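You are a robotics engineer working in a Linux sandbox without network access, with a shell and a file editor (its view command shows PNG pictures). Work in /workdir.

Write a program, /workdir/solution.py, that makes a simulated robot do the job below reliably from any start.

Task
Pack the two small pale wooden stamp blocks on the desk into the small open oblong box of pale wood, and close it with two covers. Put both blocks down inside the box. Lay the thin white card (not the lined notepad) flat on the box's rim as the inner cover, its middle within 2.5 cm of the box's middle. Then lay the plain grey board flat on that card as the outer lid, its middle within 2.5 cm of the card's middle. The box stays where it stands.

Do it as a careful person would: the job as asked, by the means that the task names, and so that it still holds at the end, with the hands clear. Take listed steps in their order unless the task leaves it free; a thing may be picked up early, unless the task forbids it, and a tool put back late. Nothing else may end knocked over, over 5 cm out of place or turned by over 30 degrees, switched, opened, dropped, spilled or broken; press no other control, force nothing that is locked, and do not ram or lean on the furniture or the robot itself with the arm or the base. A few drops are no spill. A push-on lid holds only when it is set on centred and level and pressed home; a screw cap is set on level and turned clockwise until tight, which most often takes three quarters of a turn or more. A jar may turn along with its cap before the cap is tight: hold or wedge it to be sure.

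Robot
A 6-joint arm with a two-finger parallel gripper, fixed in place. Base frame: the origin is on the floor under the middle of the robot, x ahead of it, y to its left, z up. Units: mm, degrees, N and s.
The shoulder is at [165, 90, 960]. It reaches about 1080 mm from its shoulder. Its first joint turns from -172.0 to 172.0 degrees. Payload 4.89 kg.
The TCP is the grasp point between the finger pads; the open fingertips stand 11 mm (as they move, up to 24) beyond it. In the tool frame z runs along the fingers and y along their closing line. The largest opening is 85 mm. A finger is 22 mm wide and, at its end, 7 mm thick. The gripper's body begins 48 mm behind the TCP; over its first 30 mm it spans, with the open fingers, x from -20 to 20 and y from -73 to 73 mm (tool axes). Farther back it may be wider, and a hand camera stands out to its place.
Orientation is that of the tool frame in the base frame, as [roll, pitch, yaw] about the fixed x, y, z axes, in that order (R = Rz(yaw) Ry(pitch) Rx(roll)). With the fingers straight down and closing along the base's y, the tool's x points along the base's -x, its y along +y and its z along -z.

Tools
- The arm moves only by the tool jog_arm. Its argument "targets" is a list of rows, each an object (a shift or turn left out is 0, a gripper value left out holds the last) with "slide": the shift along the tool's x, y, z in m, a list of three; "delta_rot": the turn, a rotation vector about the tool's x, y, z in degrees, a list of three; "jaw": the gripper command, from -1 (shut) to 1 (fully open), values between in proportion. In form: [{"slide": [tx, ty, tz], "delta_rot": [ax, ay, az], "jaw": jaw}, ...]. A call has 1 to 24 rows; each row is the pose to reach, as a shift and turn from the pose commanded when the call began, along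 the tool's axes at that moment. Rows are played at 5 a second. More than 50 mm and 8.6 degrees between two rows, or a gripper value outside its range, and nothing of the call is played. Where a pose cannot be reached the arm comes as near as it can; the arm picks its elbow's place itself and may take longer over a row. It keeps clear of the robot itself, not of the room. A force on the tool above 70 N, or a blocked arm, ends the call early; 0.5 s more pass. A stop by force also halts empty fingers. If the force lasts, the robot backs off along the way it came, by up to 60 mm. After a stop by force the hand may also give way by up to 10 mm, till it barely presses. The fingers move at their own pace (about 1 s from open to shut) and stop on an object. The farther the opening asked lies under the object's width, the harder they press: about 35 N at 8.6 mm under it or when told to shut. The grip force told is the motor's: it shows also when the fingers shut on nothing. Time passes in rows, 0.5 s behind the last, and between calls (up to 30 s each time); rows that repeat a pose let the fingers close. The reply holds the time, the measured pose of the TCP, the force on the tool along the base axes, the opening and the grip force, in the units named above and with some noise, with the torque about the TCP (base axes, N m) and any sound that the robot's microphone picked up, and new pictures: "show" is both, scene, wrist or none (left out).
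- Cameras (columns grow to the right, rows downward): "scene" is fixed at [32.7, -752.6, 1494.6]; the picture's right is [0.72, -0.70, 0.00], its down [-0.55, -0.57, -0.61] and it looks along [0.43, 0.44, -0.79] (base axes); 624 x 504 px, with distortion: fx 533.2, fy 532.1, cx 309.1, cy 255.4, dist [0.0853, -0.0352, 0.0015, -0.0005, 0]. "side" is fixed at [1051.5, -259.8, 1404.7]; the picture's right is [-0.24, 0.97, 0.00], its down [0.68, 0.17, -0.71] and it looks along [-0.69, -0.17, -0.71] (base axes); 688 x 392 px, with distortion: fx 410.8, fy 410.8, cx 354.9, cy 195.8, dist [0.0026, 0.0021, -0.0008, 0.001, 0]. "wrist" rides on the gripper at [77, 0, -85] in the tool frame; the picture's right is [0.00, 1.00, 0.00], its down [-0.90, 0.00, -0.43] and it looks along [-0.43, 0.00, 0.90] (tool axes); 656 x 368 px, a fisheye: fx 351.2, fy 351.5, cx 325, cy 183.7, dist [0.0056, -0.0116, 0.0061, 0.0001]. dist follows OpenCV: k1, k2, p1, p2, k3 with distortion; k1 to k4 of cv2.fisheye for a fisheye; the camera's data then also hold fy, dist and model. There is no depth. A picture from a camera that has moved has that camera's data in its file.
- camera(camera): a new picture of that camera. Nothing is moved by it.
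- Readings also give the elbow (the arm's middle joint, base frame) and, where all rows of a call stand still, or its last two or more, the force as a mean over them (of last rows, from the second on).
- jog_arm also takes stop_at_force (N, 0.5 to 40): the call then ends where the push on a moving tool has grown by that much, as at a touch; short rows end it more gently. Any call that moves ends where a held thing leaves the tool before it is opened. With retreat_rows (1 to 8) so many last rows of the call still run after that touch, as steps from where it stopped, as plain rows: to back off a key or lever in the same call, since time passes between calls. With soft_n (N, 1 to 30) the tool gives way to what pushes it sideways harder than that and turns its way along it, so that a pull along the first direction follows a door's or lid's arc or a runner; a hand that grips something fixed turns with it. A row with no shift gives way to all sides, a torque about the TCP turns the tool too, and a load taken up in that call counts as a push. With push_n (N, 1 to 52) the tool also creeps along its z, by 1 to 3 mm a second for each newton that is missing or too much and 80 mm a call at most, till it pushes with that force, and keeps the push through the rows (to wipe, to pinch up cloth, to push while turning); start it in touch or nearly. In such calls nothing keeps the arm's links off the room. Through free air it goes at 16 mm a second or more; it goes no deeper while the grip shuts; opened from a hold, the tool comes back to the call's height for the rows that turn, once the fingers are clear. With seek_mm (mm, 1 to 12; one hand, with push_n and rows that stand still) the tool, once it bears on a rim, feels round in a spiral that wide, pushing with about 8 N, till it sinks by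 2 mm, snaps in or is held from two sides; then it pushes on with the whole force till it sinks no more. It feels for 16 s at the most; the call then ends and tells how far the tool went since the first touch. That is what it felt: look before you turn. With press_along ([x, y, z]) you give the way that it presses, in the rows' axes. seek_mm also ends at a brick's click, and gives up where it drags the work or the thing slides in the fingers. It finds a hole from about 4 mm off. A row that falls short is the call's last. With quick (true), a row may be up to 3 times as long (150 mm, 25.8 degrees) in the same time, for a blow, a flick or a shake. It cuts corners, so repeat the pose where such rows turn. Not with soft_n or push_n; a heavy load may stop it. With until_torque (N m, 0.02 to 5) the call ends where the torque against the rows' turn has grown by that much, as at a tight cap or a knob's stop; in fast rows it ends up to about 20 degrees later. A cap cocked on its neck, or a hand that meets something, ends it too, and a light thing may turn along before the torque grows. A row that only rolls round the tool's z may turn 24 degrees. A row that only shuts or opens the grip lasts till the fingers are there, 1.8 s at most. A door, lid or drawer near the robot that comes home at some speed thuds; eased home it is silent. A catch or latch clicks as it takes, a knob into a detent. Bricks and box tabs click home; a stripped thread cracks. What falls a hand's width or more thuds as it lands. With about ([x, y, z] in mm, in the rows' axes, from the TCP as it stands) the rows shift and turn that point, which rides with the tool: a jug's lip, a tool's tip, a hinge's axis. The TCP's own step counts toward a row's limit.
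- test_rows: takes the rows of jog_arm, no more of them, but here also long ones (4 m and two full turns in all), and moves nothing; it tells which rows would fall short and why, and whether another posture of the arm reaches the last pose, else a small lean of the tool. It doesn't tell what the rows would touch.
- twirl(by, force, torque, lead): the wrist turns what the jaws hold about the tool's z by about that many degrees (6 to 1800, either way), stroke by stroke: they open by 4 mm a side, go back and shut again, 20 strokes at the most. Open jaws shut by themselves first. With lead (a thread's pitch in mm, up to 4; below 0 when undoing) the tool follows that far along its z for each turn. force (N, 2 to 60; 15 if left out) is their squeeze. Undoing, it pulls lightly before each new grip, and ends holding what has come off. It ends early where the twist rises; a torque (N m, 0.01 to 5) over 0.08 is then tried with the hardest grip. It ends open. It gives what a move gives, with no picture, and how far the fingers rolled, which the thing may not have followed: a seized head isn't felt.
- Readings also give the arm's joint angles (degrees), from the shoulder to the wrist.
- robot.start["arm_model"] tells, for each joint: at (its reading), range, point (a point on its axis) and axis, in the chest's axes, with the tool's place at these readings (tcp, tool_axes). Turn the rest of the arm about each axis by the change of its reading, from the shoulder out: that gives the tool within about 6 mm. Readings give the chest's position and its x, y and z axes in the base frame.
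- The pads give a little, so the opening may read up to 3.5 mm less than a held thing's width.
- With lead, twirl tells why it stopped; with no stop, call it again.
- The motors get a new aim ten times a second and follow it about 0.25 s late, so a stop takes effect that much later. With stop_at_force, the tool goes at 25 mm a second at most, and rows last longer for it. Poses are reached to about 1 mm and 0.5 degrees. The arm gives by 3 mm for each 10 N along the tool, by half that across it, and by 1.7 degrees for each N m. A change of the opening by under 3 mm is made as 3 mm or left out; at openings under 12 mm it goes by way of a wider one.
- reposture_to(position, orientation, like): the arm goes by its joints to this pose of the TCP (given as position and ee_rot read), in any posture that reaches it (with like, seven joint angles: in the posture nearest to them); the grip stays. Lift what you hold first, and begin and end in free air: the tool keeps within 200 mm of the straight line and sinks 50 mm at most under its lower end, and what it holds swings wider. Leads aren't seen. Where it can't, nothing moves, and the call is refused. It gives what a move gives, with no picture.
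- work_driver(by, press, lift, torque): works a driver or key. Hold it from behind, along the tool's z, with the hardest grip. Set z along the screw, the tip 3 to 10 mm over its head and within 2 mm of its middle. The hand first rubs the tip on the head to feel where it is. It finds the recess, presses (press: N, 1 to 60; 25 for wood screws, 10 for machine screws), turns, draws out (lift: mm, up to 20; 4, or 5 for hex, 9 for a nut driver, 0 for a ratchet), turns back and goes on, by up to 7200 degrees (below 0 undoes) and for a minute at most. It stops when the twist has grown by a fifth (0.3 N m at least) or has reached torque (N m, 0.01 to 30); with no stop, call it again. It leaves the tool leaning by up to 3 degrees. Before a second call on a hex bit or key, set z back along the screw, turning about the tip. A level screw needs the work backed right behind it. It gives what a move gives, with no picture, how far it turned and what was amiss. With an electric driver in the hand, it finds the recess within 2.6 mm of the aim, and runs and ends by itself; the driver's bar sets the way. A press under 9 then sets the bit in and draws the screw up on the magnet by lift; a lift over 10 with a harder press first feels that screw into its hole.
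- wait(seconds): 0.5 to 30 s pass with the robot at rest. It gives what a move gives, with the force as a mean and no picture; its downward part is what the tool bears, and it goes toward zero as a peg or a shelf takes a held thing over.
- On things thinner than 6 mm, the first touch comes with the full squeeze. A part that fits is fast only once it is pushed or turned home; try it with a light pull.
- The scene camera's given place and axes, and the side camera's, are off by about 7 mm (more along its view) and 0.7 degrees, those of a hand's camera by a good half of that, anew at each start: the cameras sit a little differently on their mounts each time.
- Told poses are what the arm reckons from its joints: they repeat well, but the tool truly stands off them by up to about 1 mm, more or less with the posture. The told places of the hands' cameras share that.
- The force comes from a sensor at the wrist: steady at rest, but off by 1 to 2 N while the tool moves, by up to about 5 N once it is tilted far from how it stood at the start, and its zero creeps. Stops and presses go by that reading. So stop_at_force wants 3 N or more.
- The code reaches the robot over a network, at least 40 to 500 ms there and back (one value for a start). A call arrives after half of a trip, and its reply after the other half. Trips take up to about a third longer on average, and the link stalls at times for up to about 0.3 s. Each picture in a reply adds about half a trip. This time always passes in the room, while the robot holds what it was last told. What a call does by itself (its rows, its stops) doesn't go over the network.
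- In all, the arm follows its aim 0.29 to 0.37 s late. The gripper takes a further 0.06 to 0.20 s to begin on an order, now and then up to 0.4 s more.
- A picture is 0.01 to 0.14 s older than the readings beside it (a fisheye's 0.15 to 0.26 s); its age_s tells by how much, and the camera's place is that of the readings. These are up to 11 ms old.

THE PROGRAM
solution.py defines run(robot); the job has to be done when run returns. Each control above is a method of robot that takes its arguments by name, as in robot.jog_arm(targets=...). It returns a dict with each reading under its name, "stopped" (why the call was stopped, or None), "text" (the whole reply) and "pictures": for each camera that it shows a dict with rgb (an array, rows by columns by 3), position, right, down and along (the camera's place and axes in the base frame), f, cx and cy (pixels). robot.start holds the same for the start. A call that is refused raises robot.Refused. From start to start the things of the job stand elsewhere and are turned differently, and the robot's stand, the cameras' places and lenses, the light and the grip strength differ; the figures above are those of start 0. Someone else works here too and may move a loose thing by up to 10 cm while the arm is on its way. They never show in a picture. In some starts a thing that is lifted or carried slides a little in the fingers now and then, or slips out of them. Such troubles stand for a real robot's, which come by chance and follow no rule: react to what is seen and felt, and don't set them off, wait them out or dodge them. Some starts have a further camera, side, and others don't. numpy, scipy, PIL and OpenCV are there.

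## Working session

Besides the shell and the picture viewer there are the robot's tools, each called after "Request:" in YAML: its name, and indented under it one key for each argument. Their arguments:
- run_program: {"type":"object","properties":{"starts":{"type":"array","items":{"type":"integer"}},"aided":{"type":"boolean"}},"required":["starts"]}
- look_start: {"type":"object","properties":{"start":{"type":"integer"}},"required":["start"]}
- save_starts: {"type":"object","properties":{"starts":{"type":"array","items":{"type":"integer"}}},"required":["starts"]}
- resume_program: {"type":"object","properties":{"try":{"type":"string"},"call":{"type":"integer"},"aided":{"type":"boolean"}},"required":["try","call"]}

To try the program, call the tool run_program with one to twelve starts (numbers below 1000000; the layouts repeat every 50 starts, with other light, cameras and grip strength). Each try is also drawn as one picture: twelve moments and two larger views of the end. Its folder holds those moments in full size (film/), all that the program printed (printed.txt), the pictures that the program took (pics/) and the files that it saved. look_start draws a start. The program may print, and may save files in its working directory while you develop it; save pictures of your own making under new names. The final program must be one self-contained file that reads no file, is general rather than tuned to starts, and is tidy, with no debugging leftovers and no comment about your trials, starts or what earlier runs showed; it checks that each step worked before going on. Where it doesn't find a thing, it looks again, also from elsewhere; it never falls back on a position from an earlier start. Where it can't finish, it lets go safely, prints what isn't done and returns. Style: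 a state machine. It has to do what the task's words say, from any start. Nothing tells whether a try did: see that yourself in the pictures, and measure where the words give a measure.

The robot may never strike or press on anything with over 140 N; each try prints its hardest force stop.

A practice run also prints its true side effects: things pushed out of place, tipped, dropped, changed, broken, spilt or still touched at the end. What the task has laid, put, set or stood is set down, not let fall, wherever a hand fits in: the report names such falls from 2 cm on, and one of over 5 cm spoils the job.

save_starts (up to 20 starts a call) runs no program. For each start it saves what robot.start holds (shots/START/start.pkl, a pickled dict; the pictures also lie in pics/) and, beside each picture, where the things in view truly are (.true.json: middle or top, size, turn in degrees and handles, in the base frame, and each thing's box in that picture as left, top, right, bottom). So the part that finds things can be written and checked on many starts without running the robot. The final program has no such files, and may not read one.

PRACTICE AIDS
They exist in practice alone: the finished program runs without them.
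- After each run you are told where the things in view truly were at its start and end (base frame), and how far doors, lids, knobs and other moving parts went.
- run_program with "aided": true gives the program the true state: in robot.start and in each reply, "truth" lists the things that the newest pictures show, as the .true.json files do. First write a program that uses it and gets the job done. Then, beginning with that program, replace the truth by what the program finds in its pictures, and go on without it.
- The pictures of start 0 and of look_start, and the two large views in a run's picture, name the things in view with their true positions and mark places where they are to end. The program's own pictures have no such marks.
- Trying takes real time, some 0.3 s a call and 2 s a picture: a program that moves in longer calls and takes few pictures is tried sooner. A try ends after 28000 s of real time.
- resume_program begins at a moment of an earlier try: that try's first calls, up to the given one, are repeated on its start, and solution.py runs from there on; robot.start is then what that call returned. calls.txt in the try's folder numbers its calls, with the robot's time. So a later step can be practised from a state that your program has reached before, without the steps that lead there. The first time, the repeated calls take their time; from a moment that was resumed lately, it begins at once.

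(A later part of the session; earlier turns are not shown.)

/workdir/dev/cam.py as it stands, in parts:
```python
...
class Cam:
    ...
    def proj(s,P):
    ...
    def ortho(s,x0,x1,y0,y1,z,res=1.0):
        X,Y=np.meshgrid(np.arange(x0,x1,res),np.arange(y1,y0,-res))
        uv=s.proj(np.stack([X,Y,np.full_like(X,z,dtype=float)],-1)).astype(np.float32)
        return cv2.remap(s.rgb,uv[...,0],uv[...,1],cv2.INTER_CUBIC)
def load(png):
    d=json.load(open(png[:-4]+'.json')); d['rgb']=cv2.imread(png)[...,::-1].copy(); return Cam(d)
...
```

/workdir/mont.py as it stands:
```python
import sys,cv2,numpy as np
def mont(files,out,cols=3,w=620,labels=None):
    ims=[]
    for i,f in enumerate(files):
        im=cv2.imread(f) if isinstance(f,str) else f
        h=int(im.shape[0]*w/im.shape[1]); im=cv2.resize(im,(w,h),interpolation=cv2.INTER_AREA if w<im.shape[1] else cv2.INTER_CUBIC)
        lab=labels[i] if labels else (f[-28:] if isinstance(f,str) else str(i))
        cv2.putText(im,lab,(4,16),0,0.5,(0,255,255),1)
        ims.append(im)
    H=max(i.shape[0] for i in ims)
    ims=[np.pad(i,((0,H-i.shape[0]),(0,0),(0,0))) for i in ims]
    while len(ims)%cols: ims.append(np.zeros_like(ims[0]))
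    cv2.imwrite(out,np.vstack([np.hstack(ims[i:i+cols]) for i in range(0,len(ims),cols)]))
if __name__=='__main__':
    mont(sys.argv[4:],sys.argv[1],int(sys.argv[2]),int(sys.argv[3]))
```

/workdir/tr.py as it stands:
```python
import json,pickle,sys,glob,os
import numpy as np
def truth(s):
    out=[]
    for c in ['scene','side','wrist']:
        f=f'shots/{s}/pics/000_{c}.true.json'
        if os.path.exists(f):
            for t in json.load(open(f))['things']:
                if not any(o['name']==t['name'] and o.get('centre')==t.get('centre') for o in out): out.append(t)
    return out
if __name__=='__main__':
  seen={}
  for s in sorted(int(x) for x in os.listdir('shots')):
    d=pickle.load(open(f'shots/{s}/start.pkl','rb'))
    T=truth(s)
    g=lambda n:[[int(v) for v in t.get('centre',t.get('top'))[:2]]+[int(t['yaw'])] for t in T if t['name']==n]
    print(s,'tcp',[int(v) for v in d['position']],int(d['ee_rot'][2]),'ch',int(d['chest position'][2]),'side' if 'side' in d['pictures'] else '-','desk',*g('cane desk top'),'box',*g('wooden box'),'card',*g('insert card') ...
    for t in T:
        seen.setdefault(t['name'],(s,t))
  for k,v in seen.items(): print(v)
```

View /workdir/v/a.png

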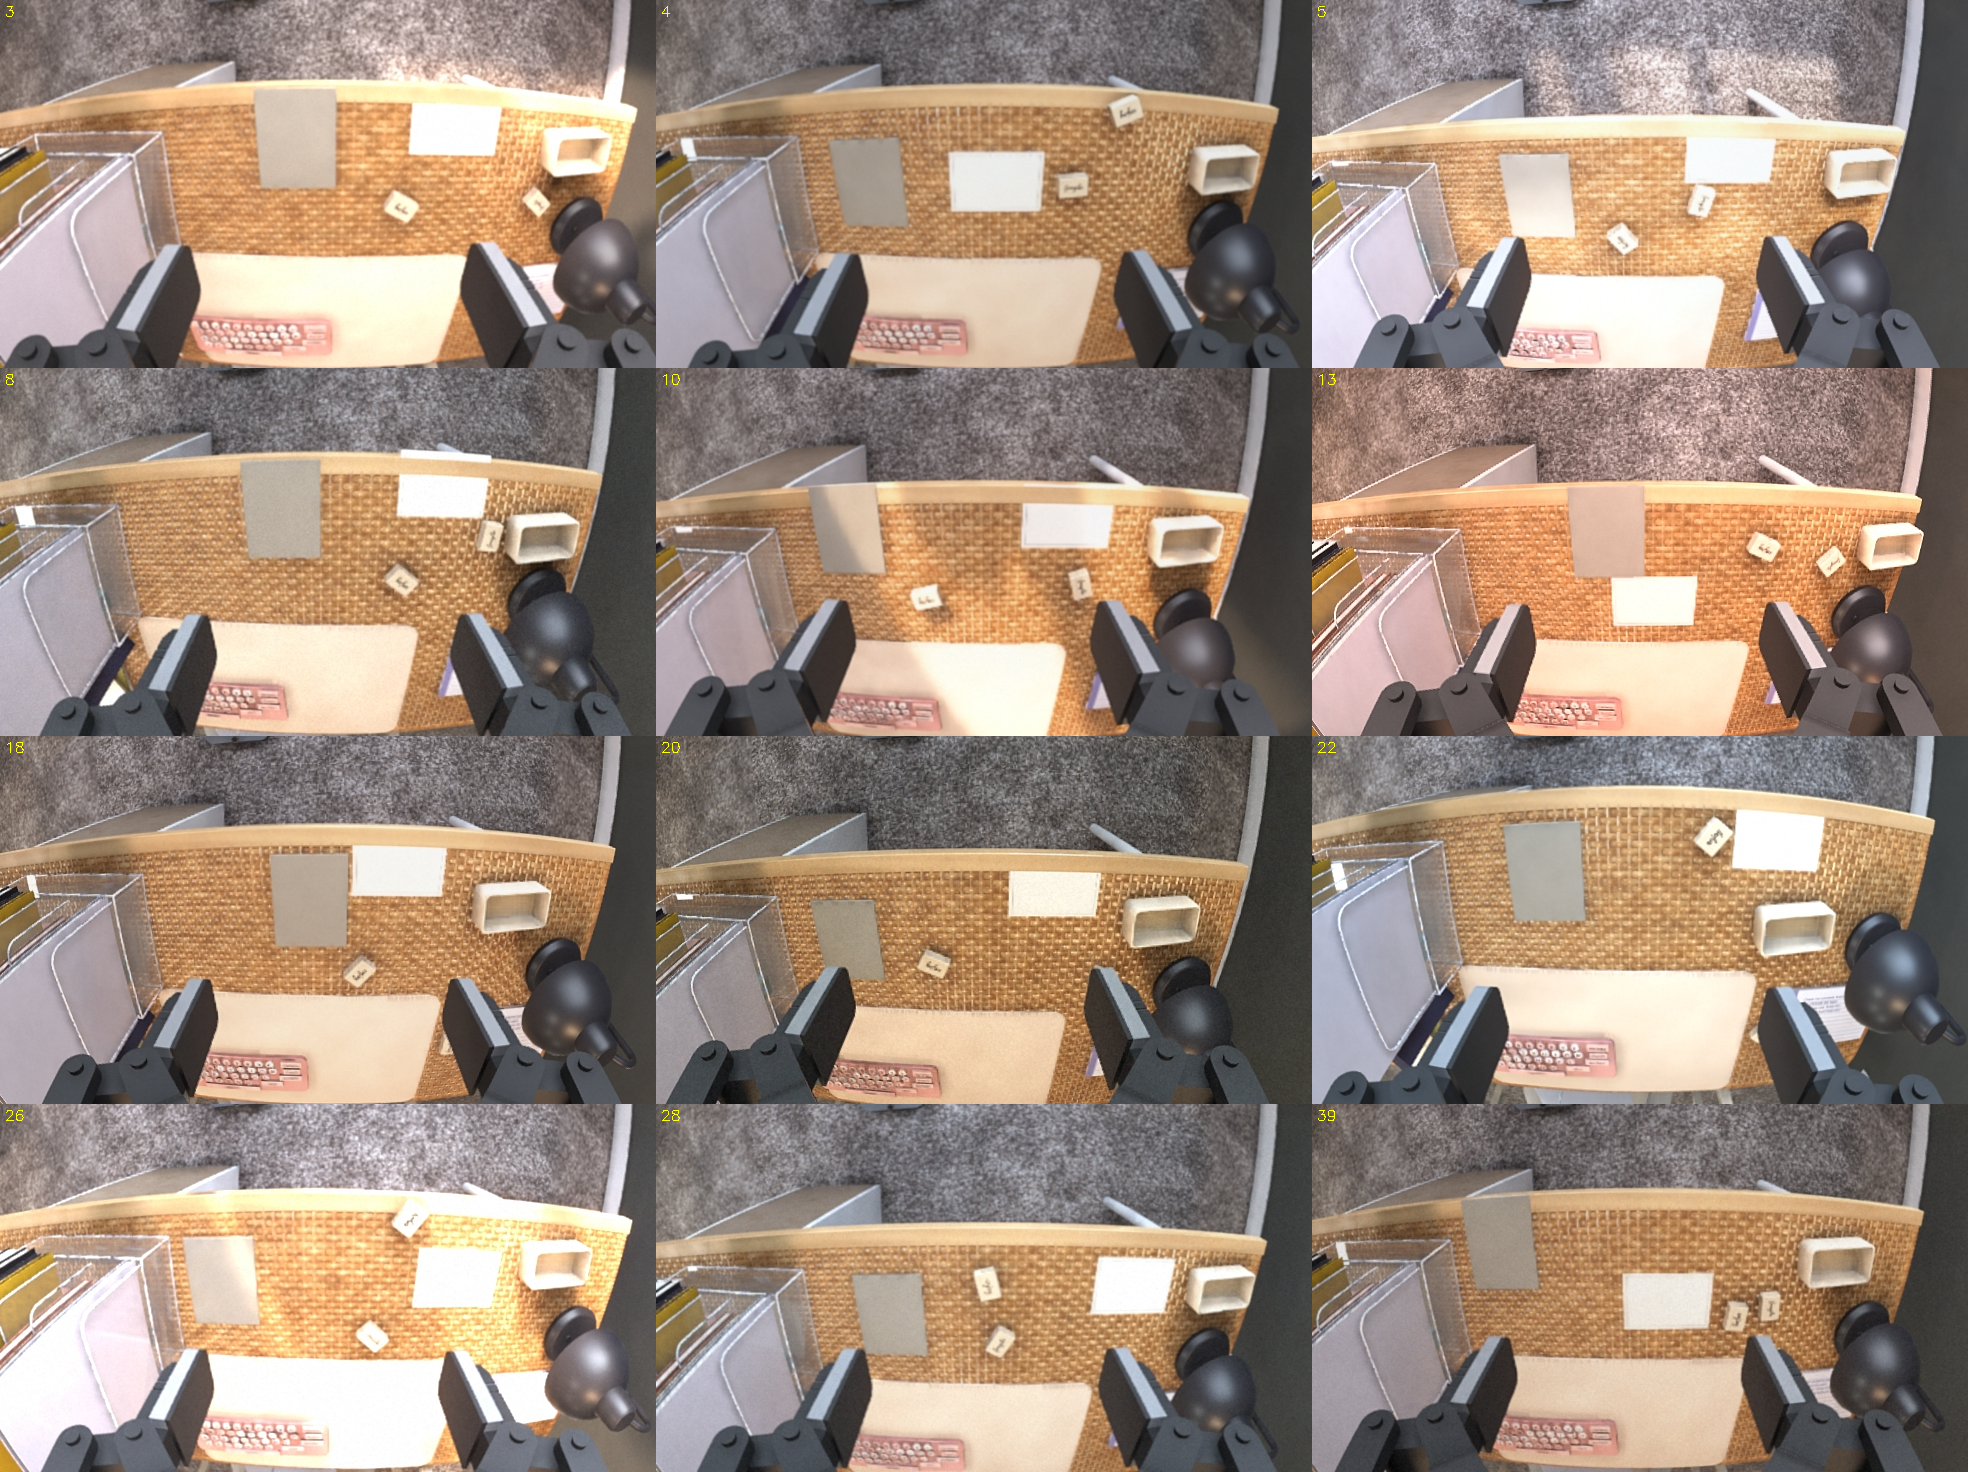

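View /workdir/v/b.png

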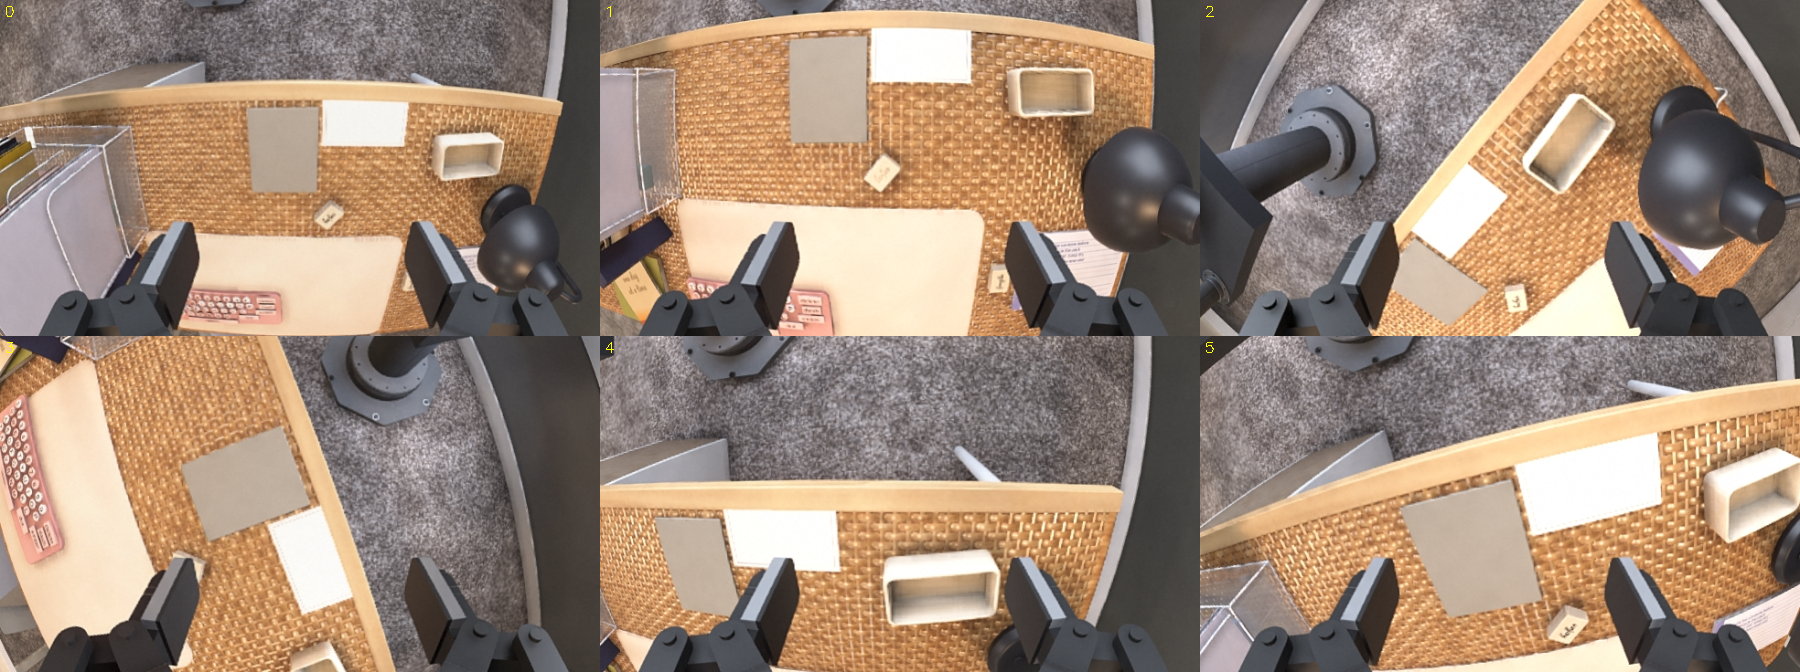

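```bash
cd /workdir; cat > dev/c1.py <<'EOF'
import sys; sys.path.insert(0,'dev'); sys.path.insert(0,'.')
from cam import *
from tr import *
from mont import mont
ims=[]
for s in (3,4,5,8,10,13,18,20,22,26,28,39):
    L=pickle.load(open(f'runs/006_start{s}/log.pkl','rb'))
    T=truth(s); dk=[t for t in T if t['name']=='cane desk top'][0]['top']
    c=Cam(L[1][3]['pictures']['wrist']); f=c.rgb.astype(np.float32); sat=(f[...,0]-f[...,2])/(f[...,0]+10)
    def st(P,im=sat):
        uv=c.proj(P).reshape(-1,2).round().astype(int); ok=(uv[:,0]>=0)&(uv[:,0]<656)&(uv[:,1]>=0)&(uv[:,1]<368); uv=uv[ok]
        return np.percentile(im[uv[:,1],uv[:,0]],[10,50,90]) if len(uv) else np.zeros(3)
    def patch(c0,a,b,z):
        X,Y=np.meshgrid(np.linspace(-a,a,15),np.linspace(-b,b,15)); return np.stack([X+c0[0],Y+c0[1],0*X+z],-1)
    out=f'{s:2d} '
    for n,a,b in (('insert card',50,10),('cover board',40,50),('wooden stamp',12,12),('wooden box',50,25)):
        t=[t for t in T if t['name']==n][0]; cc=np.array(t['centre'],float)
        if n=='insert card': cc[1]-=25
        P=patch(cc,a,b,t['foot_top_z'][1]); out+=f"{n.split()[1]} {np.round(st(P)*100).astype(int)} B{int(st(P,f[...,2])[1])} "
    P=patch((dk[0]+250,dk[1]+80),200,30,735); out+=f"cane {np.round(st(P)*100).astype(int)} B{st(P,f[...,2]).astype(int)} trim {np.round(st(patch((dk[0]+400,dk[1]+318),300,8,735))*100).astype(int)} mat {np.round(st(patch((dk[0]+250,dk[1]-50),100,30,735))*100).astype(int)}"
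    print(out)
    if s in (5,26,13,10,3,20):
        c.rgb=np.clip(255-sat*400,0,255).astype(np.uint8); ims.append(cv2.cvtColor(c.ortho(dk[0]-200,dk[0]+760,dk[1]-160,dk[1]+380,740,1.0),cv2.COLOR_GRAY2BGR))
mont(ims,'v/a.png',2,900)
EOF
python3 dev/c1.py
```

```text
 3 card [0 0 0] B255 board [14 15 16] B167 stamp [17 22 42] B194 box [17 38 43] B115 cane [47 52 55] B[ 76  92 116] trim [10 27 44] mat [12 13 15]
 4 card [1 1 2] B236 board [12 12 14] B145 stamp [18 20 22] B176 box [16 28 35] B89 cane [40 48 53] B[ 71  89 119] trim [14 33 37] mat [16 17 17]
 5 card [0 0 0] B255 board [1 6 8] B237 stamp [ 0  1 12] B253 box [16 29 34] B142 cane [28 42 49] B[111 141 182] trim [ 5 13 26] mat [0 0 0]
 8 card [-2 -1  0] B247 board [11 12 14] B159 stamp [18 20 23] B181 box [18 29 36] B96 cane [40 48 53] B[ 75  95 127] trim [10 32 37] mat [15 17 19]
10 card [1 4 4] B225 board [13 21 22] B156 stamp [20 22 25] B169 box [20 36 41] B94 cane [46 52 57] B[ 68  89 119] trim [30 36 43] mat [4 5 6]
13 card [3 3 4] B245 board [23 24 25] B170 stamp [15 19 35] B205 box [16 40 48] B113 cane [ 4 55 61] B[ 72 100 244] trim [23 33 40] mat [17 18 20]
18 card [0 0 2] B253 board [15 17 18] B165 stamp [24 27 32] B181 box [29 38 40] B114 cane [37 51 57] B[ 69  97 146] trim [26 34 38] mat [14 15 16]
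20 card [7 8 9] B217 board [19 20 22] B120 stamp [26 28 33] B150 box [16 35 41] B92 cane [43 52 58] B[ 59  75 109] trim [36 40 43] mat [25 27 28]
22 card [-2 -1  0] B255 board [3 4 5] B164 stamp [17 20 22] B170 box [ 9 31 34] B113 cane [30 44 49] B[ 78  99 136] trim [30 32 34] mat [12 13 15]
26 card [0 0 0] B255 board [12 13 14] B191 stamp [ 2  6 22] B238 box [27 38 42] B124 cane [30 48 55] B[ 90 122 175] trim [ 2 14 25] mat [0 0 0]
28 card [0 0 0] B255 board [10 12 13] B167 stamp [12 16 22] B213 box [18 29 35] B120 cane [39 47 51] B[ 84 102 138] trim [30 32 36] mat [11 13 15]
39 card [5 5 6] B236 board [14 15 16] B140 stamp [22 23 47] B150 box [22 34 38] B112 cane [29 49 55] B[ 68  91 150] trim [32 35 39] mat [18 19 21]
```

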